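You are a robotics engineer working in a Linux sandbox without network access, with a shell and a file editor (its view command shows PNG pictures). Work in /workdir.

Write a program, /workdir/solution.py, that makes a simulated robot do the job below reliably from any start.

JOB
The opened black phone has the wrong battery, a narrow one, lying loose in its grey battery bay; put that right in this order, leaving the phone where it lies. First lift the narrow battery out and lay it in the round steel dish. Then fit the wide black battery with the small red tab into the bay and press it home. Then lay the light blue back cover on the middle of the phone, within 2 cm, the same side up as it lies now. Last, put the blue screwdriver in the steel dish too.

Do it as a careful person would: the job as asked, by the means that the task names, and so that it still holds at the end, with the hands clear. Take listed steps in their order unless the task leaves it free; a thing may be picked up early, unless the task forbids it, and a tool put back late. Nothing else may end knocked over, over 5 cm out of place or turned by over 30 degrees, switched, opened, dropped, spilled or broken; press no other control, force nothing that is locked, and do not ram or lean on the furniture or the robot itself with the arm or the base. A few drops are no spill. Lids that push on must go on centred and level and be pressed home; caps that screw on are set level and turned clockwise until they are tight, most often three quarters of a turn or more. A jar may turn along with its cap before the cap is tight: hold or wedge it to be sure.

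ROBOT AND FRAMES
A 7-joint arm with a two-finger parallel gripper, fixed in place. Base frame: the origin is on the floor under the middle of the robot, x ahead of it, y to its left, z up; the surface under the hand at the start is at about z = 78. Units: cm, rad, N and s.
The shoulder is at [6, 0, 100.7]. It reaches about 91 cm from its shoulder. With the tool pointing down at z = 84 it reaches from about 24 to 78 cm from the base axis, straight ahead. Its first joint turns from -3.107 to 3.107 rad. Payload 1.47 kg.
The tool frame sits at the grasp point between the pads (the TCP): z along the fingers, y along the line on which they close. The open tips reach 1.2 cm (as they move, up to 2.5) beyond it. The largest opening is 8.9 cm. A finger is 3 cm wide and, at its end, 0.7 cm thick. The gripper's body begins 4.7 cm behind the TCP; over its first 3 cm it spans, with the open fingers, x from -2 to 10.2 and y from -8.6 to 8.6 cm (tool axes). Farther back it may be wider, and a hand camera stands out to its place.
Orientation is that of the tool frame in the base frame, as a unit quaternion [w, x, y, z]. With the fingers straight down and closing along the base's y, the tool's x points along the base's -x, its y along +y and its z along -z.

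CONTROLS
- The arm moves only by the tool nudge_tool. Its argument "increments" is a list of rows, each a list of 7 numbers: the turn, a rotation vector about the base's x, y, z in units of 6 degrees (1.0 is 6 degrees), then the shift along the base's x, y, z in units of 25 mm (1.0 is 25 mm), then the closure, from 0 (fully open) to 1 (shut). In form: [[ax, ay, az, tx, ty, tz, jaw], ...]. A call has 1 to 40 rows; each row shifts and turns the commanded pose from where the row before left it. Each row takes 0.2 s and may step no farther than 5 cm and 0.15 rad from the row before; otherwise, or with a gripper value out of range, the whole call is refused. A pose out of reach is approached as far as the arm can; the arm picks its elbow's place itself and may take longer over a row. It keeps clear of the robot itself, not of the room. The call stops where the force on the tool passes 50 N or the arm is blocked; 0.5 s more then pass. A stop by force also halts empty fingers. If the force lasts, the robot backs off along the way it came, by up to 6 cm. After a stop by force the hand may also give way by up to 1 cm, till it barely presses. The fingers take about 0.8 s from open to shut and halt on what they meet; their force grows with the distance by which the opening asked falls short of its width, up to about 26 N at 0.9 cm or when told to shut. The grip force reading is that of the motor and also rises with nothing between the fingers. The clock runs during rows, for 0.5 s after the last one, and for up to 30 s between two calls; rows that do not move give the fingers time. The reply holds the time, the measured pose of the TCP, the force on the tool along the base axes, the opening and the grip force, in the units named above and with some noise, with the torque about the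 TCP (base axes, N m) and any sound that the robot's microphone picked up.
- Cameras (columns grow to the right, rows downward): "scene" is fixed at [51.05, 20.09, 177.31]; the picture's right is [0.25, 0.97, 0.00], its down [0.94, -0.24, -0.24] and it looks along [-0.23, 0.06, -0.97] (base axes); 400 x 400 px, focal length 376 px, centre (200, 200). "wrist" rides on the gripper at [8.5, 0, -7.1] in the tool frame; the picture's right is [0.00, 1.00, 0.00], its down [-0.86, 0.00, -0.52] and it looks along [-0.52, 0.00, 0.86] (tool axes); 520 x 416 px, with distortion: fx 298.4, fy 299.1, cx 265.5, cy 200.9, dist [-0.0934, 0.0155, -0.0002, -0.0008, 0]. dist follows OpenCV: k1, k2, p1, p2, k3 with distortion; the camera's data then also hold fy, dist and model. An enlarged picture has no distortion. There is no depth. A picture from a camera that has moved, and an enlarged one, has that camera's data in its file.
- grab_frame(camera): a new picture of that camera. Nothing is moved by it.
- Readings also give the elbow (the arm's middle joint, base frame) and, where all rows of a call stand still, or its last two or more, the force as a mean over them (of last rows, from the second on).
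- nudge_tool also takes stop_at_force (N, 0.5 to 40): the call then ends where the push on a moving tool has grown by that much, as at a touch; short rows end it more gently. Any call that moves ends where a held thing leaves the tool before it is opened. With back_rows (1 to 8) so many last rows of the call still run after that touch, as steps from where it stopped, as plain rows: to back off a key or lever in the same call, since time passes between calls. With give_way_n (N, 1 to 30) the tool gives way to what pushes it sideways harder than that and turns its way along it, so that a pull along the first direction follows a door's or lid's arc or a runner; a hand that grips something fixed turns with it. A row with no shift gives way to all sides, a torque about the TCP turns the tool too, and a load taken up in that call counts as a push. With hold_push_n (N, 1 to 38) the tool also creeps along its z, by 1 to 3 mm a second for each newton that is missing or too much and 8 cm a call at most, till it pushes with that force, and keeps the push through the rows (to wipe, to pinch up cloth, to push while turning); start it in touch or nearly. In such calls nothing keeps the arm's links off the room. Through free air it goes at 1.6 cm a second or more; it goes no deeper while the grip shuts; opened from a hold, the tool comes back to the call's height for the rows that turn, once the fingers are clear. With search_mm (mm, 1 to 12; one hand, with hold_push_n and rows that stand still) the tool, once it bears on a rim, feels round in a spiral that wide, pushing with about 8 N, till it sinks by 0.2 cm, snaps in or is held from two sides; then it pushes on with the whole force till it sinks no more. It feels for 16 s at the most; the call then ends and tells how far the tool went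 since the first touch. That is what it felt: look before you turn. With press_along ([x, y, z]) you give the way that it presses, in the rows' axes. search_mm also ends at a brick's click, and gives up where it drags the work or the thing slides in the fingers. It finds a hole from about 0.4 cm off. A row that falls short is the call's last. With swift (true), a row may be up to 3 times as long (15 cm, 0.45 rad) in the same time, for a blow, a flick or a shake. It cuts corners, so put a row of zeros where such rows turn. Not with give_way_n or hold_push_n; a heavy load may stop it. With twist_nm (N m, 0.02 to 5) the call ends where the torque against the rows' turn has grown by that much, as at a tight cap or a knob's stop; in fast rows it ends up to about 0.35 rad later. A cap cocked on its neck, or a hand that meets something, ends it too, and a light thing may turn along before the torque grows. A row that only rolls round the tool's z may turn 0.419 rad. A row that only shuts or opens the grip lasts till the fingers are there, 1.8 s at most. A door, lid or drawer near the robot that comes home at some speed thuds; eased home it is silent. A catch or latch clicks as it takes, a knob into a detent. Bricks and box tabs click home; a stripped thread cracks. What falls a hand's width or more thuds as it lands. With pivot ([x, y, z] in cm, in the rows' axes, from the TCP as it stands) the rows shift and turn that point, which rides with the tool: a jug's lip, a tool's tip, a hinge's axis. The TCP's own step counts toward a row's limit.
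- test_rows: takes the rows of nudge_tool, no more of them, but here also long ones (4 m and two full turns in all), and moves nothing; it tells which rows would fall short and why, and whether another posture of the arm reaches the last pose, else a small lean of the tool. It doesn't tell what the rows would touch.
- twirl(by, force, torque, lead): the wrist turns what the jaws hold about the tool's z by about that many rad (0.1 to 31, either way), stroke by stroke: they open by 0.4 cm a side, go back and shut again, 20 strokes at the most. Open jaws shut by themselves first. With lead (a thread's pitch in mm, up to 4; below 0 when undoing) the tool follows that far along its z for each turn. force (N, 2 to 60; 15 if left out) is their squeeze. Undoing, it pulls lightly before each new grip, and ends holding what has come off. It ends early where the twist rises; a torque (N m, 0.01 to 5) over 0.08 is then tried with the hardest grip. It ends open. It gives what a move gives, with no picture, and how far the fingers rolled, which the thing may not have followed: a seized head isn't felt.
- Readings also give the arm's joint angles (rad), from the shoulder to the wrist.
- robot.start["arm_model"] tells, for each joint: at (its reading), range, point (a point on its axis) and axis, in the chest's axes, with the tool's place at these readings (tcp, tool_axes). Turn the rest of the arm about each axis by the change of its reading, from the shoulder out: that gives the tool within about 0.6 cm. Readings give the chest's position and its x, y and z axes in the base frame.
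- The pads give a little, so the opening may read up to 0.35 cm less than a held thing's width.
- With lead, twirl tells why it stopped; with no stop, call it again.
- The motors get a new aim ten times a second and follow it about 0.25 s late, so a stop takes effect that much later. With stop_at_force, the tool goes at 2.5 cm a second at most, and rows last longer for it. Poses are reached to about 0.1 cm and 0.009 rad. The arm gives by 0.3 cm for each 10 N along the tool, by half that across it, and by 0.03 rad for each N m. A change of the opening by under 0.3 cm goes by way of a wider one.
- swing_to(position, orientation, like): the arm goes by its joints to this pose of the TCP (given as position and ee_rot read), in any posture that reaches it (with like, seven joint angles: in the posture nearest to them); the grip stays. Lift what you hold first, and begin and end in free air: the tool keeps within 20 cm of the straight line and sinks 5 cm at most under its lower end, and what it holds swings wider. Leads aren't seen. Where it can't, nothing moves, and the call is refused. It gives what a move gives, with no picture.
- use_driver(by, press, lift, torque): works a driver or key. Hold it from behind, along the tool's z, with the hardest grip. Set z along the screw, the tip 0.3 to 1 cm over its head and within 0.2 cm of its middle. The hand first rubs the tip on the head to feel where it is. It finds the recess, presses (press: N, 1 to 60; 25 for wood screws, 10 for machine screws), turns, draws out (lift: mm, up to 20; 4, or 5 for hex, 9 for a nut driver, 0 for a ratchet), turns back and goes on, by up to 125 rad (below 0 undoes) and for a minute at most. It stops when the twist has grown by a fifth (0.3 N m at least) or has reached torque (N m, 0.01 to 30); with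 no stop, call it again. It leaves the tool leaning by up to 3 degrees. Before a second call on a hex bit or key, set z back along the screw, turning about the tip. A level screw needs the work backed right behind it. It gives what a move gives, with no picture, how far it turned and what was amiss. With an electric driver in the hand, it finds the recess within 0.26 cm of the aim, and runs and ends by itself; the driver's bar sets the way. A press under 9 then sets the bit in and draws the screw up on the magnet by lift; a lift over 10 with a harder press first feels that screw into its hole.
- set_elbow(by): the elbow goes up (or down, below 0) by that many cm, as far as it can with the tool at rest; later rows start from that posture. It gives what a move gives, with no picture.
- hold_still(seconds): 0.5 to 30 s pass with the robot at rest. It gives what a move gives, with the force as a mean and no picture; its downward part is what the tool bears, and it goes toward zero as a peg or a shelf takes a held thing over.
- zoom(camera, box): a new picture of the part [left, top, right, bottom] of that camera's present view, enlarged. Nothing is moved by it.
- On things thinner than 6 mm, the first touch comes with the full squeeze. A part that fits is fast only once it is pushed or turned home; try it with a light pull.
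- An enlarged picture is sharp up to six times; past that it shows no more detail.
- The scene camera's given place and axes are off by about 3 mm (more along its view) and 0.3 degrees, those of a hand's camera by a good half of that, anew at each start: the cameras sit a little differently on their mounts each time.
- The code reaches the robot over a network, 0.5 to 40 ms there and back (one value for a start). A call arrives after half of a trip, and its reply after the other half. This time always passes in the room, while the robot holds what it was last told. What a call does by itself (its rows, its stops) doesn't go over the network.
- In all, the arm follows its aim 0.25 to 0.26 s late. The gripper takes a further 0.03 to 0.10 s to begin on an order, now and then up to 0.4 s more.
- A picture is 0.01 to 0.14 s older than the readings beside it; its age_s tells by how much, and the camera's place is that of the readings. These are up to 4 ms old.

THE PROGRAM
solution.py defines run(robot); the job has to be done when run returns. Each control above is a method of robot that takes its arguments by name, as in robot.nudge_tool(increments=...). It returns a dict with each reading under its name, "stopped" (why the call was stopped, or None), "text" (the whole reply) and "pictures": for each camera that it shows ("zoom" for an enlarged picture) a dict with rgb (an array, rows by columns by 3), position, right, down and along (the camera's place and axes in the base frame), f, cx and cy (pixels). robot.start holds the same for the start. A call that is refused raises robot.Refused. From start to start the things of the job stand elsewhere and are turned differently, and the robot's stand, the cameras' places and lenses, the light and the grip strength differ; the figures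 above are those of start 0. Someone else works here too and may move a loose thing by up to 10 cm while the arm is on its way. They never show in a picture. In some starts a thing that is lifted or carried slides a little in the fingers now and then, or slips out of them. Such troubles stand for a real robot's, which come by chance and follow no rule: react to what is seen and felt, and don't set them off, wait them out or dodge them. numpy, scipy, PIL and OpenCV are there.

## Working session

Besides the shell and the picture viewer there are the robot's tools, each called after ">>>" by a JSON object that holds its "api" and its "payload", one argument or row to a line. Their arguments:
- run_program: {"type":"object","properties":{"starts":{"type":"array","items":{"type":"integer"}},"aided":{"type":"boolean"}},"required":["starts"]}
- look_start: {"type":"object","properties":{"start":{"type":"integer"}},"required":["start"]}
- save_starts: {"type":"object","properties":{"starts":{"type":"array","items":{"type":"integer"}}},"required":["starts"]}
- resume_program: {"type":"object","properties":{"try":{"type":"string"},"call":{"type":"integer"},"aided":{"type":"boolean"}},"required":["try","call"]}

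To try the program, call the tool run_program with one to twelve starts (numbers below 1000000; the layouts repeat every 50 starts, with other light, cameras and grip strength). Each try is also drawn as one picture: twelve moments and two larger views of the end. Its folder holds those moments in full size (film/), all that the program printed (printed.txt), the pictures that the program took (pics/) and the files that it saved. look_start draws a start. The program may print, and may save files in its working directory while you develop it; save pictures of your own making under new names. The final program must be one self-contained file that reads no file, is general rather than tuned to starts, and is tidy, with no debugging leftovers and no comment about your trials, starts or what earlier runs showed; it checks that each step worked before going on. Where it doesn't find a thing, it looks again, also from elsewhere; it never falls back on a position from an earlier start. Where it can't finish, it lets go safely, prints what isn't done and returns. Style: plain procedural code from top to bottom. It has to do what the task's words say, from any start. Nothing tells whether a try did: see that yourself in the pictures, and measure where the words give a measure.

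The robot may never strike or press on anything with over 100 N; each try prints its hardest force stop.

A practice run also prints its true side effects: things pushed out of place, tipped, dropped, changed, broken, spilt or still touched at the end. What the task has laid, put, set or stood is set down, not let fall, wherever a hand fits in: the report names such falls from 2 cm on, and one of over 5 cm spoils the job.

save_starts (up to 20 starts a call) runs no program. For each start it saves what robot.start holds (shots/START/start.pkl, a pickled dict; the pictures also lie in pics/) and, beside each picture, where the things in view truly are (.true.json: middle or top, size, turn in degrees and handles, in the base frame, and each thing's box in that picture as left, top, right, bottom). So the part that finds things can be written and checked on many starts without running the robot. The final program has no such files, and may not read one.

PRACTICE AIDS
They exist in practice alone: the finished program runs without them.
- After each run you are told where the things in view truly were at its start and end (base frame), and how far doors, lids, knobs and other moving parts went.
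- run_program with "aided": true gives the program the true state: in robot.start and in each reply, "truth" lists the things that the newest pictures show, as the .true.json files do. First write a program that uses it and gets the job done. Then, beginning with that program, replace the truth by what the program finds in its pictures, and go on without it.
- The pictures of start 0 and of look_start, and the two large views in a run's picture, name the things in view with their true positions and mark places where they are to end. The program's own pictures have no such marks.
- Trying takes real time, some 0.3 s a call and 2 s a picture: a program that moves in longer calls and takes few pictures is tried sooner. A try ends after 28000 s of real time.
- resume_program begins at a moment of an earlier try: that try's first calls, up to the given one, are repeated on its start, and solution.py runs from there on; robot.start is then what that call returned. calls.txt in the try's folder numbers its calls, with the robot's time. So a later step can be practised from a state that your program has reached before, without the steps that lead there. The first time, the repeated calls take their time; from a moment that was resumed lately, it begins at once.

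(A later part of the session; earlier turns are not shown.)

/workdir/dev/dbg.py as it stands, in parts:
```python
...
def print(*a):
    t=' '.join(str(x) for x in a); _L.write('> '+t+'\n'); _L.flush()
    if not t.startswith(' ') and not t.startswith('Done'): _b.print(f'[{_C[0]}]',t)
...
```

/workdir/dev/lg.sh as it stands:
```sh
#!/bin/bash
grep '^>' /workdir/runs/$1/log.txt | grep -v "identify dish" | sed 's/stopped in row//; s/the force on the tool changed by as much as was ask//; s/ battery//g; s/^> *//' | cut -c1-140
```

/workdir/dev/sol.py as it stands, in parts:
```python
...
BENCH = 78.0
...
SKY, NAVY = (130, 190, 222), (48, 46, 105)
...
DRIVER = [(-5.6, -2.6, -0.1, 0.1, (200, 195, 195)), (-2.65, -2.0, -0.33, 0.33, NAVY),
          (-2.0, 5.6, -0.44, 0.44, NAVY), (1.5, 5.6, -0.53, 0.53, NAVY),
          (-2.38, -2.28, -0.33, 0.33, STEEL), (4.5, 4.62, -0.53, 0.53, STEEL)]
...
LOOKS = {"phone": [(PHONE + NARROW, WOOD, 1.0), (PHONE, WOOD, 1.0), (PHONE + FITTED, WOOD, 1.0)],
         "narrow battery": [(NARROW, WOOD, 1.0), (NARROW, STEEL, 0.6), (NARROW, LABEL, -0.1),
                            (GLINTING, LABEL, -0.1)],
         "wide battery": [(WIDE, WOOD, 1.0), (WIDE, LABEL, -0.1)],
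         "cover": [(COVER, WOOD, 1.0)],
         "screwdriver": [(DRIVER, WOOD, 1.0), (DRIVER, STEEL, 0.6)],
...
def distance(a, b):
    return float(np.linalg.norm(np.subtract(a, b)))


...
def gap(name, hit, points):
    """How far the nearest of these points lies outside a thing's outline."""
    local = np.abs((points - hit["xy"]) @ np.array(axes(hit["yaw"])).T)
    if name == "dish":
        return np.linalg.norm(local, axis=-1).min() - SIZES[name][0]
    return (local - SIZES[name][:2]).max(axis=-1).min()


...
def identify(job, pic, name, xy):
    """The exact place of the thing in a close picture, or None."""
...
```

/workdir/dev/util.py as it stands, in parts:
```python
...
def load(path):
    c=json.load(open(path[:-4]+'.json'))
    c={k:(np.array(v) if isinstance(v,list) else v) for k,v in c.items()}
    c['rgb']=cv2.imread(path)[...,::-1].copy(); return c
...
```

>>> {"api": "run_program", "payload": {
  "starts": [9,13,18,21,33,3,5,6],
  "aided": true
}}

```text
start 9: the program ran to its end; ended at 281 s after 104 calls; force stops 0; side effects: none; picture: runs/022_start9/film.png
truly, at the start (base frame, cm): thin old battery middle [30.4, 51.6, 78.5], turned -45.0 degrees; steel parts dish middle [53.9, 18.3, 80.1], turned -109.0 degrees; opened phone middle [30.4, 51.6, 78.4], turned -45.0 degrees; phone back cover middle [12.8, 57.6, 78.3], turned -45.0 degrees; blue screwdriver middle [56.1, 51.9, 78.5], turned -139.0 degrees; phone battery middle [35.3, 38.2, 78.2], turned -45.0 degrees; board cover middle [34.0, 55.2, 78.6], turned -45.0 degrees; charging cable middle [44.5, 59.6, 78.2]; rubber band middle [61.2, 61.9, 80.4], turned -17.0 degrees; rubber band middle [60.8, 63.1, 80.2], turned -45.0 degrees; yellow parts tray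 middle [63.5, 60.2, 79.0], turned -48.0 degrees; short old battery middle [64.7, 60.2, 79.5], turned -43.0 degrees
truly, at the end (base frame, cm): steel parts dish middle [53.9, 18.2, 80.1], turned -109.0 degrees; phone back cover middle [30.2, 51.5, 79.1], turned -45.0 degrees; blue screwdriver middle [53.8, 18.3, 78.9], turned -70.0 degrees; phone battery middle [35.3, 38.2, 78.2], turned -45.0 degrees; charging cable middle [44.5, 59.6, 78.2]; rubber band middle [61.2, 61.9, 80.4], turned -17.0 degrees; label backing strip middle [55.3, 69.9, 78.0]; rubber band middle [60.8, 63.1, 80.2], turned -45.0 degrees; yellow parts tray middle [63.5, 60.2, 79.0], turned -48.0 degrees; short old battery middle [64.7, 60.2, 79.5], turned -43.0 degrees; speaker frame middle [63.8, 63.8, 80.5], turned -17.0 degrees; old toothbrush middle [63.7, 70.2, 79.1], turned -38.0 degrees; spares case middle [68.6, 58.8, 80.5], turned -62.0 degrees
truly, parts that move: charger switch turns from -9 (shut) to 9 (open) degrees: -9 at the start, -9 to -9 on the way, -9 at the end; phone power button slides from 0 (shut) to 1 (open) mm: -0 at the start, -0 to -0 on the way, -0 at the end
[23] Setback: TEST DROP cover edge at [26.56, 55.28] -> ([26.7, 55.2, 78.8], 8)
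[57] Setback: TEST DROP screwdriver on cover at [32.16, 52.33] -> ([31.4, 52.5, 79.4], 45)
[74] Setback: TEST DROP screwdriver rim at [50.34, 23.7] -> ([53.5, 24.2, 82.5], 176)
[104] calls 104 cpu 102

start 13: the program ran to its end; ended at 425 s after 113 calls; force stops 0; side effects: blue screwdriver was let fall 4 cm into its place; picture: runs/022_start13/film.png
truly, at the start (base frame, cm): thin old battery middle [33.9, 48.1, 78.5], turned -45.0 degrees; steel parts dish middle [62.8, 10.2, 80.1], turned -124.0 degrees; opened phone middle [33.9, 48.1, 78.4], turned -45.0 degrees; phone back cover middle [11.4, 67.0, 78.3], turned -45.0 degrees; blue screwdriver middle [43.9, 55.6, 78.5], turned 72.0 degrees; board cover middle [37.5, 51.7, 78.6], turned -45.0 degrees; phone battery middle [38.9, 34.7, 78.2], turned -45.0 degrees; charging cable middle [48.0, 56.1, 78.2]
truly, at the end (base frame, cm): steel parts dish middle [62.8, 10.2, 80.1], turned -124.0 degrees; opened phone middle [33.9, 48.1, 78.4], turned -45.0 degrees; phone back cover middle [35.0, 49.0, 79.1], turned -46.0 degrees; blue screwdriver middle [39.5, 52.8, 79.7], turned -145.0 degrees
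truly, parts that move: charger switch turns from -9 (shut) to 9 (open) degrees: -9 at the start, -9 to -9 on the way, -9 at the end; phone power button slides from 0 (shut) to 1 (open) mm: -0 at the start, -0 to -0 on the way, -0 at the end
[23] Setback: TEST DROP cover edge at [33.02, 52.12] -> ([32.6, 52.0, 79.1], 7)
[56] Setback: TEST DROP screwdriver on cover at [37.53, 51.9] -> ([38.3, 51.7, 79.7], 90)
[78] Setback: the screwdriver is not to be seen
[86] slide screwdriver [35.94, 54.26] -> [37.72, 55.87] 0.0
[113] QUIT the screwdriver is not to be seen
[113] Not done: screwdriver into the dish; cover still on the phone
[113] calls 113 cpu 236

start 18: the program ran to its end; ended at 304 s after 110 calls; force stops 0; side effects: none; picture: runs/022_start18/film.png
truly, at the start (base frame, cm): thin old battery middle [30.4, 44.5, 78.5], turned -45.0 degrees; steel parts dish middle [48.7, 24.7, 80.1], turned 145.0 degrees; opened phone middle [30.4, 44.6, 78.4], turned -45.0 degrees; phone back cover middle [5.9, 54.6, 78.3], turned -45.0 degrees; blue screwdriver middle [54.8, 41.9, 78.5], turned -113.0 degrees; board cover middle [34.0, 48.2, 78.6], turned -45.0 degrees; phone battery middle [35.3, 31.1, 78.2], turned -45.0 degrees; charging cable middle [44.5, 52.5, 78.2]; flex cable middle [21.2, 82.7, 78.6], turned -66.0 degrees; tape scrap middle [24.0, 82.0, 78.8], turned -63.0 degrees; flex cable middle [23.8, 82.2, 78.6], turned -63.0 degrees; fine tweezers middle [22.6, 82.3, 78.2], turned 102.0 degrees
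truly, at the end (base frame, cm): steel parts dish middle [48.7, 24.7, 80.1], turned 145.0 degrees; phone back cover middle [30.4, 44.7, 79.1], turned -45.0 degrees; blue screwdriver middle [46.7, 28.1, 81.0], turned -62.0 degrees; phone battery middle [35.3, 31.1, 78.2], turned -45.0 degrees; charging cable middle [44.5, 52.5, 78.2]; label backing strip middle [55.3, 62.8, 78.0]; rubber band middle [61.2, 54.8, 80.4], turned -17.0 degrees; rubber band middle [60.8, 56.0, 80.2], turned -45.0 degrees; yellow parts tray middle [63.5, 53.1, 79.0], turned -48.0 degrees; short old battery middle [64.7, 53.1, 79.5], turned -43.0 degrees; speaker frame middle [63.8, 56.7, 80.5], turned -17.0 degrees; flex cable middle [61.9, 62.0, 79.1], turned -48.0 degrees; plastic pry tool middle [62.2, 62.1, 78.8], turned -25.0 degrees; old toothbrush middle [63.7, 63.2, 79.1], turned -38.0 degrees; spares case middle [68.6, 51.7, 80.5], turned -62.0 degrees; tape scrap middle [23.9, 81.9, 78.8], turned -64.0 degrees
truly, parts that move: phone power button slides from 0 (shut) to 1 (open) mm: -0 at the start, -0 to -0 on the way, -0 at the end
[22] Setback: the cover left the fingers
[39] Setback: the cover left the fingers
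[77] Setback: the screwdriver left the fingers
[99] Setback: TEST DROP screwdriver rim at [48.93, 30.48] -> ([46.7, 28.1, 81.0], 74)
[110] calls 110 cpu 121

start 21: the program ran to its end; ended at 376 s after 100 calls; force stops 0; side effects: blue screwdriver was let fall 3 cm into its place; picture: runs/022_start21/film.png
truly, at the start (base frame, cm): thin old battery middle [33.9, 48.1, 78.5], turned -45.0 degrees; steel parts dish middle [60.3, 7.2, 80.1], turned -123.0 degrees; opened phone middle [33.9, 48.1, 78.4], turned -45.0 degrees; phone back cover middle [10.9, 60.0, 78.3], turned -45.0 degrees; blue screwdriver middle [66.1, 29.9, 78.5], turned -78.0 degrees; board cover middle [37.5, 51.7, 78.6], turned -45.0 degrees; phone battery middle [38.9, 34.7, 78.2], turned -45.0 degrees
truly, at the end (base frame, cm): steel parts dish middle [60.3, 7.2, 80.1], turned -123.0 degrees; phone back cover middle [33.8, 48.1, 79.1], turned -45.0 degrees; blue screwdriver middle [34.8, 51.7, 79.7], turned 110.0 degrees
truly, parts that move: phone power button slides from 0 (shut) to 1 (open) mm: -0 at the start, -0 to -0 on the way, -0 at the end; charger switch turns from -9 (shut) to 9 (open) degrees: -9 at the start, -9 to -9 on the way, -9 at the end
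[23] Setback: TEST DROP cover edge at [28.51, 49.41] -> ([28.3, 49.3, 78.9], 8)
[56] Setback: TEST DROP screwdriver on cover at [35.27, 50.88] -> ([34.8, 51.7, 79.7], 177)
[78] Setback: the screwdriver is not to be seen
[100] QUIT the screwdriver is not to be seen
[100] Not done: screwdriver into the dish; cover still on the phone
[100] calls 100 cpu 220

start 33: the program ran to its end; ended at 242 s after 91 calls; force stops 0; side effects: blue screwdriver was let fall 5 cm into its place; picture: runs/022_start33/film.png
truly, at the start (base frame, cm): thin old battery middle [37.4, 51.6, 78.5], turned -45.0 degrees; steel parts dish middle [48.7, 24.6, 80.1], turned -48.0 degrees; opened phone middle [37.5, 51.6, 78.4], turned -45.0 degrees; phone back cover middle [21.1, 53.3, 78.3], turned -45.0 degrees; blue screwdriver middle [32.3, 35.6, 78.5], turned -101.0 degrees; phone battery middle [42.4, 38.2, 78.2], turned -45.0 degrees; phone power button middle [40.9, 49.9, 78.4], slid to -0.0 (shut 0.0, open 0.1); board cover middle [41.1, 55.2, 78.6], turned -45.0 degrees; charging cable middle [51.6, 59.6, 78.2]
truly, at the end (base frame, cm): steel parts dish middle [48.7, 24.6, 80.1], turned -48.0 degrees; phone back cover middle [37.5, 51.6, 79.1], turned -45.0 degrees; blue screwdriver middle [49.6, 24.2, 78.9], turned -24.0 degrees; phone battery middle [42.4, 38.2, 78.2], turned -45.0 degrees; charging cable middle [51.6, 59.6, 78.2]; yellow parts tray middle [70.5, 60.2, 79.0], turned -48.0 degrees
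truly, parts that move: phone power button slides from 0 (shut) to 1 (open) mm: -0 at the start, -0 to -0 on the way, -0 at the end
[28] Setback: TEST DROP cover edge at [33.56, 55.44] -> ([33.4, 55.6, 78.8], 8)
[62] Setback: TEST DROP screwdriver on cover at [40.76, 50.62] -> ([39.1, 42.8, 78.5], 179)
[80] Setback: TEST DROP screwdriver rim at [46.84, 28.45] -> ([49.6, 24.2, 78.9], 45)
[91] calls 91 cpu 94

start 3: the program ran to its end; ended at 555 s after 201 calls; force stops 0; side effects: none; picture: runs/022_start3/film.png
truly, at the start (base frame, cm): thin old battery middle [53.0, 15.0, 78.5], turned -90.0 degrees; steel parts dish middle [45.1, -25.2, 80.1], turned 56.0 degrees; opened phone middle [53.0, 15.0, 78.4], turned -90.0 degrees; phone back cover middle [48.6, 52.8, 78.3], turned -90.0 degrees; blue screwdriver middle [66.6, -7.7, 78.5], turned -67.0 degrees; phone battery middle [47.0, 2.0, 78.2], turned -90.0 degrees; board cover middle [58.1, 15.0, 78.6], turned -90.0 degrees; charging cable middle [68.6, 10.6, 78.2]
truly, at the end (base frame, cm): steel parts dish middle [45.2, -25.1, 80.1], turned 57.0 degrees; phone back cover middle [52.9, 15.0, 79.1], turned -90.0 degrees; blue screwdriver middle [45.1, -25.0, 78.9], turned 148.0 degrees; phone battery middle [47.0, 2.0, 78.2], turned -90.0 degrees; charging cable middle [68.6, 10.6, 78.2]; label backing strip middle [83.5, 10.3, 78.0]; rubber band middle [82.0, 0.4, 80.4], turned -62.0 degrees; rubber band middle [82.6, 1.6, 80.2], turned -90.0 degrees; yellow parts tray middle [82.4, -2.3, 79.0], turned -94.0 degrees; short old battery middle [83.3, -3.3, 79.5], turned -88.0 degrees; speaker frame middle [85.2, -0.1, 80.5], turned -62.0 degrees; flex cable middle [87.6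, 5.0, 79.1], turned -93.0 degrees; plastic pry tool middle [87.9, 4.8, 78.8], turned -70.0 degrees; old toothbrush middle [89.7, 4.5, 79.1], turned -83.0 degrees; spares case middle [85.1, -7.0, 80.5], turned -107.0 degrees; big old battery middle [88.1, -2.2, 80.1], turned -93.0 degrees
truly, parts that move: phone power button slides from 0 (shut) to 1 (open) mm: -0 at the start, -0 to -0 on the way, -0 at the end
[23] Setback: TEST DROP cover edge at [52.56, 21.04] -> ([52.4, 21.1, 78.8], 7)
[58] Setback: TEST DROP screwdriver on cover at [56.02, 11.62] -> ([56.6, 13.8, 79.6], 42)
[64] slide screwdriver [58.21, 11.04] -> [56.13, 9.84] 0.0
[78] Setback: the screwdriver seems to have moved
[85] slide screwdriver [56.23, 9.9] -> [54.15, 8.7] 0.0
[101] slide screwdriver [53.69, 7.42] -> [55.19, 4.82] 0.0
[107] Setback: a move ended early: stopped in row 1: the held thing left the tool; the commanded pose is now the measured one
[130] Setback: TEST DROP screwdriver rim at [47.46, -17.01] -> ([44.0, -14.5, 78.5], 45)
[138] slide screwdriver [44.11, -14.61] -> [45.61, -12.01] 0.0
[144] Setback: there was no room for the fingers round the screwdriver
[152] slide screwdriver [44.35, -13.92] -> [45.85, -11.32] 0.0
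[158] Setback: there was no room for the fingers round the screwdriver
[201] calls 201 cpu 167

start 5: the program ran to its end; ended at 653 s after 235 calls; force stops 0; side effects: blue screwdriver was let fall 5 cm into its place; picture: runs/022_start5/film.png
truly, at the start (base frame, cm): thin old battery middle [33.9, 48.1, 78.5], turned -45.0 degrees; steel parts dish middle [60.4, 19.1, 80.1], turned -57.0 degrees; opened phone middle [33.9, 48.1, 78.4], turned -45.0 degrees; phone back cover middle [10.4, 62.5, 78.3], turned -45.0 degrees; blue screwdriver middle [26.8, 54.3, 78.5], turned 1.0 degrees; board cover middle [37.5, 51.7, 78.6], turned -45.0 degrees; phone battery middle [38.9, 34.7, 78.2], turned -45.0 degrees; charging cable middle [48.0, 56.1, 78.2]
truly, at the end (base frame, cm): steel parts dish middle [60.4, 19.1, 80.1], turned -57.0 degrees; phone back cover middle [34.0, 48.1, 79.1], turned -46.0 degrees; blue screwdriver middle [58.4, 20.3, 78.9], turned 144.0 degrees; phone battery middle [42.3, 31.8, 78.2], turned -57.0 degrees; charging cable middle [48.8, 56.7, 78.2]; label backing strip middle [58.8, 66.4, 78.0]; rubber band middle [64.7, 58.3, 80.4], turned -17.0 degrees; rubber band middle [64.3, 59.6, 80.2], turned -45.0 degrees; yellow parts tray middle [67.0, 56.7, 79.0], turned -48.0 degrees; short old battery middle [68.3, 56.6, 79.5], turned -43.0 degrees; speaker frame middle [67.4, 60.2, 80.5], turned -17.0 degrees; flex cable middle [65.4, 65.5, 79.1], turned -48.0 degrees; plastic pry tool middle [65.7, 65.6, 78.8], turned -25.0 degrees; old toothbrush middle [67.3, 66.7, 79.1], turned -38.0 degrees; tape scrap middle [27.1, 85.3, 78.8], turned -67.0 degrees; spares case middle [72.1, 55.2, 80.5], turned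 -62.0 degrees
truly, parts that move: phone power button slides from 0 (shut) to 1 (open) mm: -0 at the start, -0 to -0 on the way, -0 at the end
[25] Setback: TEST DROP cover edge at [30.41, 49.39] -> ([30.4, 49.3, 79.1], 1)
[33] slide cover [30.51, 49.36] -> [26.76, 55.85] 0.0
[40] Setback: there was no room for the fingers round the cover
[45] slide cover [27.33, 55.0] -> [18.33, 55.0] 0.0
[52] Setback: there was no room for the fingers round the cover
[58] slide cover [18.92, 54.58] -> [18.4, 51.63] 0.0
[64] Setback: there was no room for the fingers round the cover
[75] slide cover [18.4, 51.74] -> [17.88, 48.79] 0.0
[82] Setback: there was no room for the fingers round the cover
[93] slide cover [17.83, 48.85] -> [18.35, 45.89] 0.0
[100] Setback: there was no room for the fingers round the cover
[142] Setback: TEST DROP screwdriver on cover at [33.14, 50.07] -> ([32.7, 49.6, 79.4], 135)
[152] slide screwdriver [32.85, 49.68] -> [34.15, 47.66] 0.0
[166] slide screwdriver [34.19, 47.87] -> [39.94, 43.05] 0.0
[173] Setback: there was no room for the fingers round the screwdriver
[190] Setback: TEST DROP screwdriver rim at [57.64, 22.49] -> ([58.4, 20.3, 78.9], 135)
[206] slide cover [40.88, 41.84] -> [46.52, 43.89] 0.0
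[212] Setback: there was no room for the fingers round the cover
[235] calls 235 cpu 192

start 6: the program ran to its end; ended at 328 s after 118 calls; force stops 0; side effects: none; picture: runs/022_start6/film.png
truly, at the start (base frame, cm): thin old battery middle [33.9, 55.1, 78.5], turned -45.0 degrees; steel parts dish middle [59.5, 24.6, 80.1], turned 126.0 degrees; opened phone middle [33.9, 55.2, 78.4], turned -45.0 degrees; phone back cover middle [3.9, 71.3, 78.3], turned -45.0 degrees; blue screwdriver middle [56.9, 50.0, 78.5], turned -23.0 degrees; phone battery middle [38.9, 41.7, 78.2], turned -45.0 degrees; board cover middle [37.5, 58.8, 78.6], turned -45.0 degrees; usb plug middle [19.8, 85.7, 110.0], turned 153.0 degrees; earbud middle [22.1, 86.3, 112.1], turned 175.0 degrees; thick usb cable middle [20.4, 85.5, 121.7]
truly, at the end (base frame, cm): steel parts dish middle [59.5, 24.6, 80.1], turned 126.0 degrees; phone back cover middle [33.8, 54.9, 79.1], turned -45.0 degrees; blue screwdriver middle [59.4, 24.2, 78.9], turned 114.0 degrees; phone screw middle [38.7, 55.5, 78.6], turned -45.0 degrees; phone screw middle [40.8, 57.6, 78.6], turned -45.0 degrees; phone battery middle [38.9, 41.7, 78.2], turned -45.0 degrees; charging cable middle [48.0, 63.1, 78.2]; rubber band middle [64.7, 65.4, 80.4], turned -17.0 degrees; label backing strip middle [58.8, 73.4, 78.0]; rubber band middle [64.3, 66.6, 80.2], turned -45.0 degrees; usb plug middle [19.8, 85.7, 110.0], turned 153.0 degrees; earbud middle [22.1, 86.3, 112.1], turned 175.0 degrees; yellow parts tray middle [67.0, 63.8, 79.0], turned -48.0 degrees; short old battery middle [68.3, 63.7, 79.5], turned -43.0 degrees; speaker frame middle [67.4, 67.3, 80.5], turned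 -17.0 degrees; plastic pry tool middle [65.7, 72.7, 78.8], turned -25.0 degrees
truly, parts that move: charger switch turns from -9 (shut) to 9 (open) degrees: -9 at the start, -9 to -9 on the way, -9 at the end; phone power button slides from 0 (shut) to 1 (open) mm: -0 at the start, -0 to -0 on the way, -0 at the end
[22] Setback: the cover left the fingers
[60] Setback: TEST DROP screwdriver on cover at [35.44, 51.07] -> ([37.0, 48.8, 78.5], 135)
[78] Setback: TEST DROP screwdriver rim at [54.61, 30.73] -> ([51.4, 31.4, 78.5], 90)
[86] slide screwdriver [51.57, 31.29] -> [50.07, 33.89] 0.0
[92] Setback: there was no room for the fingers round the screwdriver
[118] calls 118 cpu 114
```

```bash
cd /workdir; dev/lg.sh 022_start18 | tail -8; dev/lg.sh 022_start3 | sed -n '/TEST DROP screwdriver on/,$p' | grep -v "narrow NONE" | head -70; python3 - <<'E'
import pickle,numpy as np
from PIL import Image
ims=[]
for run,c in (('022_start13',57),('022_start21',57),('022_start18',100),('022_start9',75),('022_start3',131),('022_start5',143)):
  D=[d for d in pickle.load(open(f'runs/{run}/ident.pkl','rb')) if d['name']=='screwdriver' and d['call']>=c]
  ims.append(D[0]['pic']['rgb']); print(run,D[0]['call'],D[0]['truth'])
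ims=[np.array(Image.fromarray(i).resize((500,400))) for i in ims]
Image.fromarray(np.vstack([np.hstack(ims[i:i+3]) for i in (0,3)])).save('dev/v.png')
import json,glob,sys
sys.path.insert(0,'dev'); from sol import *
n=[]
for s in range(40):
    T={}
    for f in glob.glob(f'shots/{s}/pics/*.true.json'):
        j=json.load(open(f)); j=j if isinstance(j,list) else j.get('things',j)
        for t in j: T[t['name']]=t
    try: p=T['opened phone']; a=np.array(T['blue screwdriver']['centre'][:2]); b=np.array(T['steel parts dish']['centre'][:2])
    except Exception as e: continue
    g=gap('phone',{'xy':np.array(p['centre'][:2]),'yaw':np.radians(p['yaw']+90)},np.linspace(a,b,50))
    if g<4: n.append((s,round(g,1)))
print(n)
E
```

```text
Setback: TEST DROP screwdriver rim at [48.93, 30.48] -> ([46.7, 28.1, 81.0], 74)
[103] identify narrow NONE at [48.46, 24.69] [30.4, 44.5, 78.5]
[105] identify screwdriver 0.78 1 [48.96, 27.08] ([2.26, -1.02], 131.5) 78.4
[107] identify screwdriver 0.82 1 [48.99, 27.06] ([2.29, -1.04], 128.5) 78.4
Done: screwdriver into the dish
[109] identify cover 0.9 0 [30.43, 44.69] ([0.03, -0.01], 0.0) 78.68
Done: cover still on the phone
calls 110 cpu 121
Setback: TEST DROP screwdriver on cover at [56.02, 11.62] -> ([56.6, 13.8, 79.6], 42)
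[64] identify screwdriver 0.56 1 [58.21, 11.04] ([1.61, -2.76], 174.0) 78.0
handle [-0.5, 2.4, 1.0]
slide screwdriver [58.21, 11.04] -> [56.13, 9.84] 0.0
[68] stop  17:  [] [57.21, 12.67, 82.63] 0.68 [0.0, -0.3, 1.3]
[73] identify screwdriver 0.57 1 [56.25, 9.86] ([1.65, -2.84], 175.0) 78.0
handle [-0.5, 0.0, 1.0]
[78] glimpse screwdriver None 0.9
Setback: the screwdriver seems to have moved
[85] identify screwdriver 0.57 1 [56.23, 9.9] ([1.63, -2.8], 175.0) 78.0
handle [-0.5, 2.4, 1.0]
slide screwdriver [56.23, 9.9] -> [54.15, 8.7] 0.0
[89] stop  19:  [] [55.17, 11.65, 82.44] 0.57 [-0.1, -0.1, 1.1]
[94] identify screwdriver 0.54 1 [53.8, 7.15] ([1.7, -2.95], -172.0) 78.0
[96] identify screwdriver 0.54 1 [53.69, 7.42] ([1.59, -2.68], -173.0) 78.0
handle [-0.5, 0.0, 1.0]
[100] glimpse screwdriver [-0.05, 0.09] 0.95
[101] stop  25:  [] [54.03, 6.92, 81.13] 2.03 [0.7, -0.6, 0.8]
slide screwdriver [53.69, 7.42] -> [55.19, 4.82] 0.0
[106] stop  25:  [] [53.03, 9.18, 82.32] 0.0 [1.4, 0.5, 2.4]
[107] stop  1: the held thing left the tool; the commanded pose is  [] [52.88, 9.18, 82.16] 0.6 [-0.1, -0.2, 0.5]
Setback: a move ended early:  1: the held thing left the tool; the commanded pose is now the measured one
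[114] identify screwdriver NONE at [55.19, 4.82] [52.5, 9.7, 79.3]
[116] identify screwdriver NONE at [50.71, 4.38] [52.5, 9.7, 79.3]
[120] identify screwdriver 0.55 1 [53.8, 6.52] ([1.3, -3.18], -171.5) 78.0
handle [-0.5, 0.0, 1.0]
[124] glimpse screwdriver [-0.04, 0.09] 0.96
[125] stop  31:  [] [54.01, 6.04, 80.53] 2.09 [-0.6, 0.5, 0.9]
[126] took screwdriver tip 0.4 1.12 27.2 [-0.54, 0.0, 2.41] [-68.5, 0.0, 0.0]
rim 8.3
Setback: TEST DROP screwdriver rim at [47.46, -17.01] -> ([44.0, -14.5, 78.5], 45)
[136] identify screwdriver 0.71 0 [44.02, -14.59] ([0.02, -0.09], -0.5) 78.0
[138] identify screwdriver 0.76 0 [44.11, -14.61] ([0.11, -0.11], -0.5) 78.0
handle [2.0, 0.0, 0.0]
no room screwdriver
slide screwdriver [44.11, -14.61] -> [45.61, -12.01] 0.0
[142] stop  40:  [] [44.78, -13.62, 81.25] 0.72 [-1.0, -0.3, 1.6]
Setback: there was no room for the fingers round the screwdriver
[150] identify screwdriver 0.78 0 [44.41, -13.97] ([0.11, -0.07], 90.5) 78.0
[152] identify screwdriver 0.79 0 [44.35, -13.92] ([0.05, -0.02], 90.5) 78.0
handle [2.0, 0.0, 0.0]
no room screwdriver
slide screwdriver [44.35, -13.92] -> [45.85, -11.32] 0.0
[156] stop  39:  [] [45.14, -12.79, 81.32] 0.62 [-0.1, 0.7, 0.8]
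Setback: there was no room for the fingers round the screwdriver
[165] identify screwdriver 0.84 0 [45.91, -11.58] ([0.11, -0.08], 90.5) 78.0
handle [2.0, 0.0, 0.0]
[169] glimpse screwdriver [-0.08, 0.06] 0.93
[170] stop  31:  [] [47.46, -12.86, 80.53] 2.04 [0.3, 0.1, 0.2]
[171] took screwdriver tip 0.0 1.0 27.4 [-2.02, -0.0, 2.01] [-39.5, 0.0, 0.0]
[174] glimpse dish [0.1, -0.2] 0.95
[177] stop  15:  [] [46.79, -26.24, 80.9] 1.0 [-0.7, -1.0, 1.0]
[177] let go screwdriver [45.09, -25.14] under 78.38 tip 78.37 ([45.0, -25.1, 78.9], 88)
[181] identify screwdriver 0.79 1 [45.1, -24.99] ([0.0, 0.01], 89.0) 78.4
Done: screwdriver into the dish
[183] identify cover 0.78 0 [49.05, 12.08] ([0.15, -0.02], 0.0) 78.68
[185] identify cover 0.84 0 [48.85, 12.08] ([-0.05, -0.02], 0.0) 78.68
[188] glimpse cover [0.0, 0.0] 0.9
[189] stop  25:  [] [48.82, 12.05, 79.64] 8.87 [0.0, 0.7, 1.2]
[190] took cover tip -0.67 7.53 26.6 [-0.05, -0.0, 1.5] [1.0, 0.0, 5.16]
[193] glimpse phone [0.0, 0.2] 0.77
[196] stop  12:  [] [53.01, 15.05, 80.51] 7.53 [0.5, 0.1, 1.3]
[196] let go cover [52.96, 15.05] under 78.71 tip 78.77 ([52.9, 15.0, 79.4], 5)
[200] identify cover 0.88 0 [52.93, 15.0] ([0.03, -0.0], 0.0) 78.68
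Done: cover still on the phone
calls 201 cpu 167
022_start13 62 {'name': 'blue screwdriver', 'centre': [38.3, 51.7, 79.7], 'size': [1.1, 11.2, 1.1], 'yaw': 127.0, 'tilt': 90, 'foot_top_z': [78.9, 80.6]}
022_start21 62 {'name': 'blue screwdriver', 'centre': [34.8, 51.7, 79.7], 'size': [1.1, 11.2, 1.1], 'yaw': 110.0, 'tilt': 177, 'foot_top_z': [78.9, 80.6]}
022_start18 105 {'name': 'blue screwdriver', 'centre': [46.7, 28.1, 81.0], 'size': [1.1, 11.2, 1.1], 'yaw': -62.0, 'tilt': 74, 'foot_top_z': [78.2, 83.7]}
022_start9 80 {'name': 'blue screwdriver', 'centre': [53.5, 24.2, 82.5], 'size': [1.1, 11.2, 1.1], 'yaw': -76.0, 'tilt': 176, 'foot_top_z': [81.7, 83.4]}
022_start3 136 {'name': 'blue screwdriver', 'centre': [44.0, -14.5, 78.5], 'size': [1.1, 11.2, 1.1], 'yaw': -126.0, 'tilt': 45, 'foot_top_z': [77.6, 79.3]}
022_start5 148 {'name': 'blue screwdriver', 'centre': [32.7, 49.6, 79.4], 'size': [1.1, 11.2, 1.1], 'yaw': 122.0, 'tilt': 135, 'foot_top_z': [78.5, 80.3]}
[(2, np.float64(3.5)), (5, np.float64(-3.1)), (13, np.float64(3.2)), (24, np.float64(1.3)), (37, np.float64(1.1))]
```

View /workdir/dev/v.png

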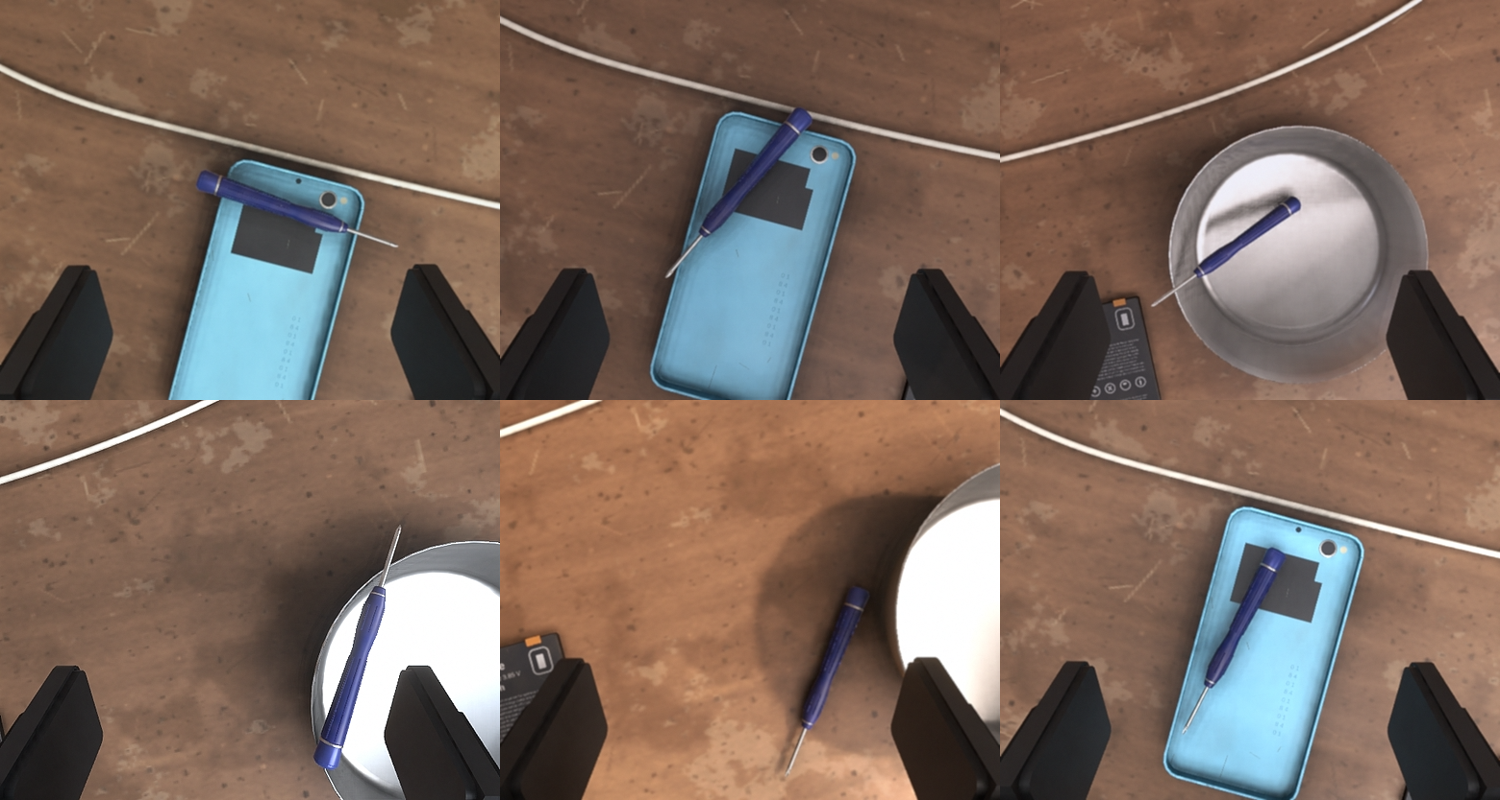

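```bash
cd /workdir; cat > dev/g10.py <<'E'
import sys,pickle,glob,numpy as np,cv2
from multiprocessing import Pool
sys.path.insert(0,'dev'); import sol; from sol import *
cv2.setNumThreads(1)
S=[]
for run in sorted(glob.glob('runs/01[89]*/ident.pkl')+glob.glob('runs/022*/ident.pkl')):
    last=None
    for d in pickle.load(open(run,'rb')):
        if d['name']=='screwdriver' and d['truth'] and distance(d['xy'],d['truth']['centre'][:2])<5 and d['truth']['centre']!=last:
            last=d['truth']['centre']; d['run']=run[5:-10]
            if run[5:8]=='022' or d['run'] in ('018_start24','018_start36','018_start23','019_start9','019_start18','019_start14','019_start7'): S.append(d)
pickle.dump(S,open('dev/driver.pkl','wb')); print(len(S))
E
python3 dev/g10.py; cat > dev/g11.py <<'E'
import sys,pickle,glob,numpy as np,cv2
from multiprocessing import Pool
sys.path.insert(0,'dev'); import sol; from sol import *
cv2.setNumThreads(1)
S=pickle.load(open('dev/driver.pkl','rb')); F=sol.features; FU=sol.floor_under
W=[(1,1,1),(0.7,0.7,2.5),(0.7,0.3,3)]
LOOKS['screwdriver'].append((DRIVER,SKY,0.6))
sol.floor_under=lambda job,name,xy: BENCH+1.2 if gap('phone',job['seen']['phone'],xy)<0.5 else FU(job,name,xy)
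def f(d):
    o=f"{d['run']} {d['call']} z{d['truth']['centre'][2]}"
    for w in W:
        sol.features=lambda *a: F(*a)*np.float32(w)
        h=identify({'seen':d['seen']},d['pic'],'screwdriver',d['xy'])
        o+=' | '+('None     ' if h is None else f"{h['score']:.2f} {distance(h['xy'],d['truth']['centre'][:2]):.2f} {h['floor']-78:.1f}")
    return o
if __name__=='__main__':
    for o in Pool(2).map(f,S,1): print(o)
E
time python3 dev/g11.py
```

```text
50
018_start23 81 z78.9 | 0.92 0.12 0.0 | 0.94 0.12 0.0 | 0.94 0.12 0.0
018_start23 90 z78.5 | 0.91 0.14 0.0 | 0.94 0.14 0.0 | 0.94 0.14 0.0
018_start23 106 z78.9 | 0.77 0.18 0.4 | 0.85 0.18 0.4 | 0.86 0.18 0.4
018_start24 109 z78.5 | 0.78 1.07 0.0 | 0.84 0.06 0.0 | 0.87 0.13 0.0
018_start24 125 z78.9 | 0.78 0.16 0.4 | 0.88 0.16 0.4 | 0.89 0.16 0.4
018_start36 84 z78.5 | 0.84 0.12 0.0 | 0.89 0.12 0.0 | 0.89 0.12 0.0
018_start36 93 z78.5 | 0.87 0.09 0.0 | 0.91 0.05 0.0 | 0.90 0.05 0.0
018_start36 109 z78.9 | 0.83 0.10 0.4 | 0.89 0.10 0.4 | 0.90 0.10 0.4
019_start14 90 z78.5 | 0.91 0.04 0.0 | 0.94 0.04 0.0 | 0.94 0.04 0.0
019_start14 106 z78.9 | 0.79 0.02 0.4 | 0.88 0.02 0.4 | 0.90 0.02 0.4
019_start18 104 z78.5 | 0.86 0.07 0.0 | 0.90 0.07 0.0 | 0.89 0.07 0.0
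019_start18 120 z78.9 | 0.87 0.10 0.4 | 0.92 0.08 0.4 | 0.93 0.08 0.4
019_start7 93 z78.5 | 0.93 0.18 0.0 | 0.94 0.18 0.0 | 0.94 0.18 0.0
019_start7 109 z78.9 | 0.75 0.13 0.4 | 0.83 0.13 0.4 | 0.86 0.13 0.4
019_start9 80 z78.5 | 0.90 0.17 0.0 | 0.93 0.17 0.0 | 0.92 0.17 0.0
019_start9 96 z78.9 | 0.83 0.11 0.4 | 0.92 0.11 0.4 | 0.93 0.11 0.4
022_start13 46 z78.5 | 0.92 0.11 0.0 | 0.95 0.11 0.0 | 0.95 0.11 0.0
022_start13 62 z79.7 | None      | 0.73 0.02 1.2 | 0.80 0.02 1.2
022_start13 95 z79.7 | 0.56 3.48 1.2 | 0.75 0.15 1.2 | 0.81 0.15 1.2
022_start18 68 z78.5 | 0.85 0.07 0.0 | 0.90 0.07 0.0 | 0.89 0.07 0.0
022_start18 89 z78.5 | 0.90 0.09 0.0 | 0.93 0.09 0.0 | 0.93 0.09 0.0
022_start18 105 z81.0 | 0.78 2.48 0.4 | 0.84 2.56 0.4 | 0.85 0.48 0.4
022_start21 46 z78.5 | 0.88 0.21 0.0 | 0.92 0.21 0.0 | 0.91 0.21 0.0
022_start21 62 z79.7 | None      | 0.73 0.20 1.2 | 0.80 0.20 1.2
022_start3 48 z78.5 | 0.89 0.06 0.0 | 0.93 0.06 0.0 | 0.93 0.06 0.0
022_start3 64 z79.6 | 0.56 3.20 0.0 | 0.71 0.08 1.2 | 0.78 0.08 1.2
022_start3 73 z79.6 | 0.57 3.28 0.0 | 0.71 0.05 1.2 | 0.79 0.09 1.2
022_start3 94 z79.3 | 0.54 3.40 0.0 | 0.68 0.04 0.0 | 0.76 0.04 0.0
022_start3 120 z79.3 | 0.55 3.43 0.0 | 0.68 0.09 0.0 | 0.75 0.09 0.0
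022_start3 136 z78.5 | 0.71 0.10 0.0 | 0.80 0.07 0.0 | 0.81 0.10 0.0
022_start3 150 z78.5 | 0.78 0.13 0.0 | 0.85 0.09 0.0 | 0.84 0.09 0.0
022_start3 165 z78.5 | 0.84 0.13 0.0 | 0.89 0.13 0.0 | 0.88 0.13 0.0
022_start3 181 z78.9 | 0.79 0.01 0.4 | 0.90 0.07 0.4 | 0.91 0.07 0.4
022_start33 52 z78.5 | 0.93 0.07 0.0 | 0.95 0.07 0.0 | 0.95 0.07 0.0
022_start33 70 z78.5 | 0.91 0.08 0.0 | 0.94 0.01 0.0 | 0.94 0.01 0.0
022_start33 88 z78.9 | 0.79 0.13 0.4 | 0.85 0.13 0.4 | 0.86 0.13 0.4
022_start5 132 z78.5 | 0.95 0.13 0.0 | 0.96 0.13 0.0 | 0.96 0.13 0.0
022_start5 148 z79.4 | 0.64 0.08 1.2 | 0.82 0.10 1.2 | 0.86 0.09 1.2
022_start5 161 z79.4 | 0.65 0.12 1.2 | 0.84 0.06 1.2 | 0.87 0.06 1.2
022_start5 180 z78.6 | 0.69 0.15 0.0 | 0.86 0.10 0.0 | 0.88 0.10 0.0
022_start5 196 z78.9 | 0.81 0.08 0.4 | 0.89 0.08 0.4 | 0.90 0.08 0.4
022_start6 50 z78.5 | 0.93 0.15 0.0 | 0.95 0.15 0.0 | 0.95 0.15 0.0
022_start6 66 z78.5 | 0.90 0.14 0.0 | 0.92 0.14 0.0 | 0.92 0.14 0.0
022_start6 86 z78.5 | 0.90 0.21 0.0 | 0.93 0.18 0.0 | 0.93 0.18 0.0
022_start6 99 z78.5 | 0.92 0.29 0.0 | 0.94 0.29 0.0 | 0.94 0.29 0.0
022_start6 115 z78.9 | 0.81 0.15 0.4 | 0.88 0.15 0.4 | 0.89 0.15 0.4
022_start9 47 z78.5 | 0.90 0.10 0.0 | 0.93 0.10 0.0 | 0.92 0.10 0.0
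022_start9 63 z79.4 | 0.60 2.95 1.2 | 0.80 3.00 1.2 | 0.83 3.03 1.2
022_start9 80 z82.5 | 0.64 5.23 0.0 | 0.72 1.92 0.4 | 0.73 5.13 0.4
022_start9 101 z78.9 | 0.81 0.09 0.4 | 0.90 0.09 0.4 | 0.91 0.09 0.4
real	6m48.794s
user	13m14.692s
sys	0m2.093s
```

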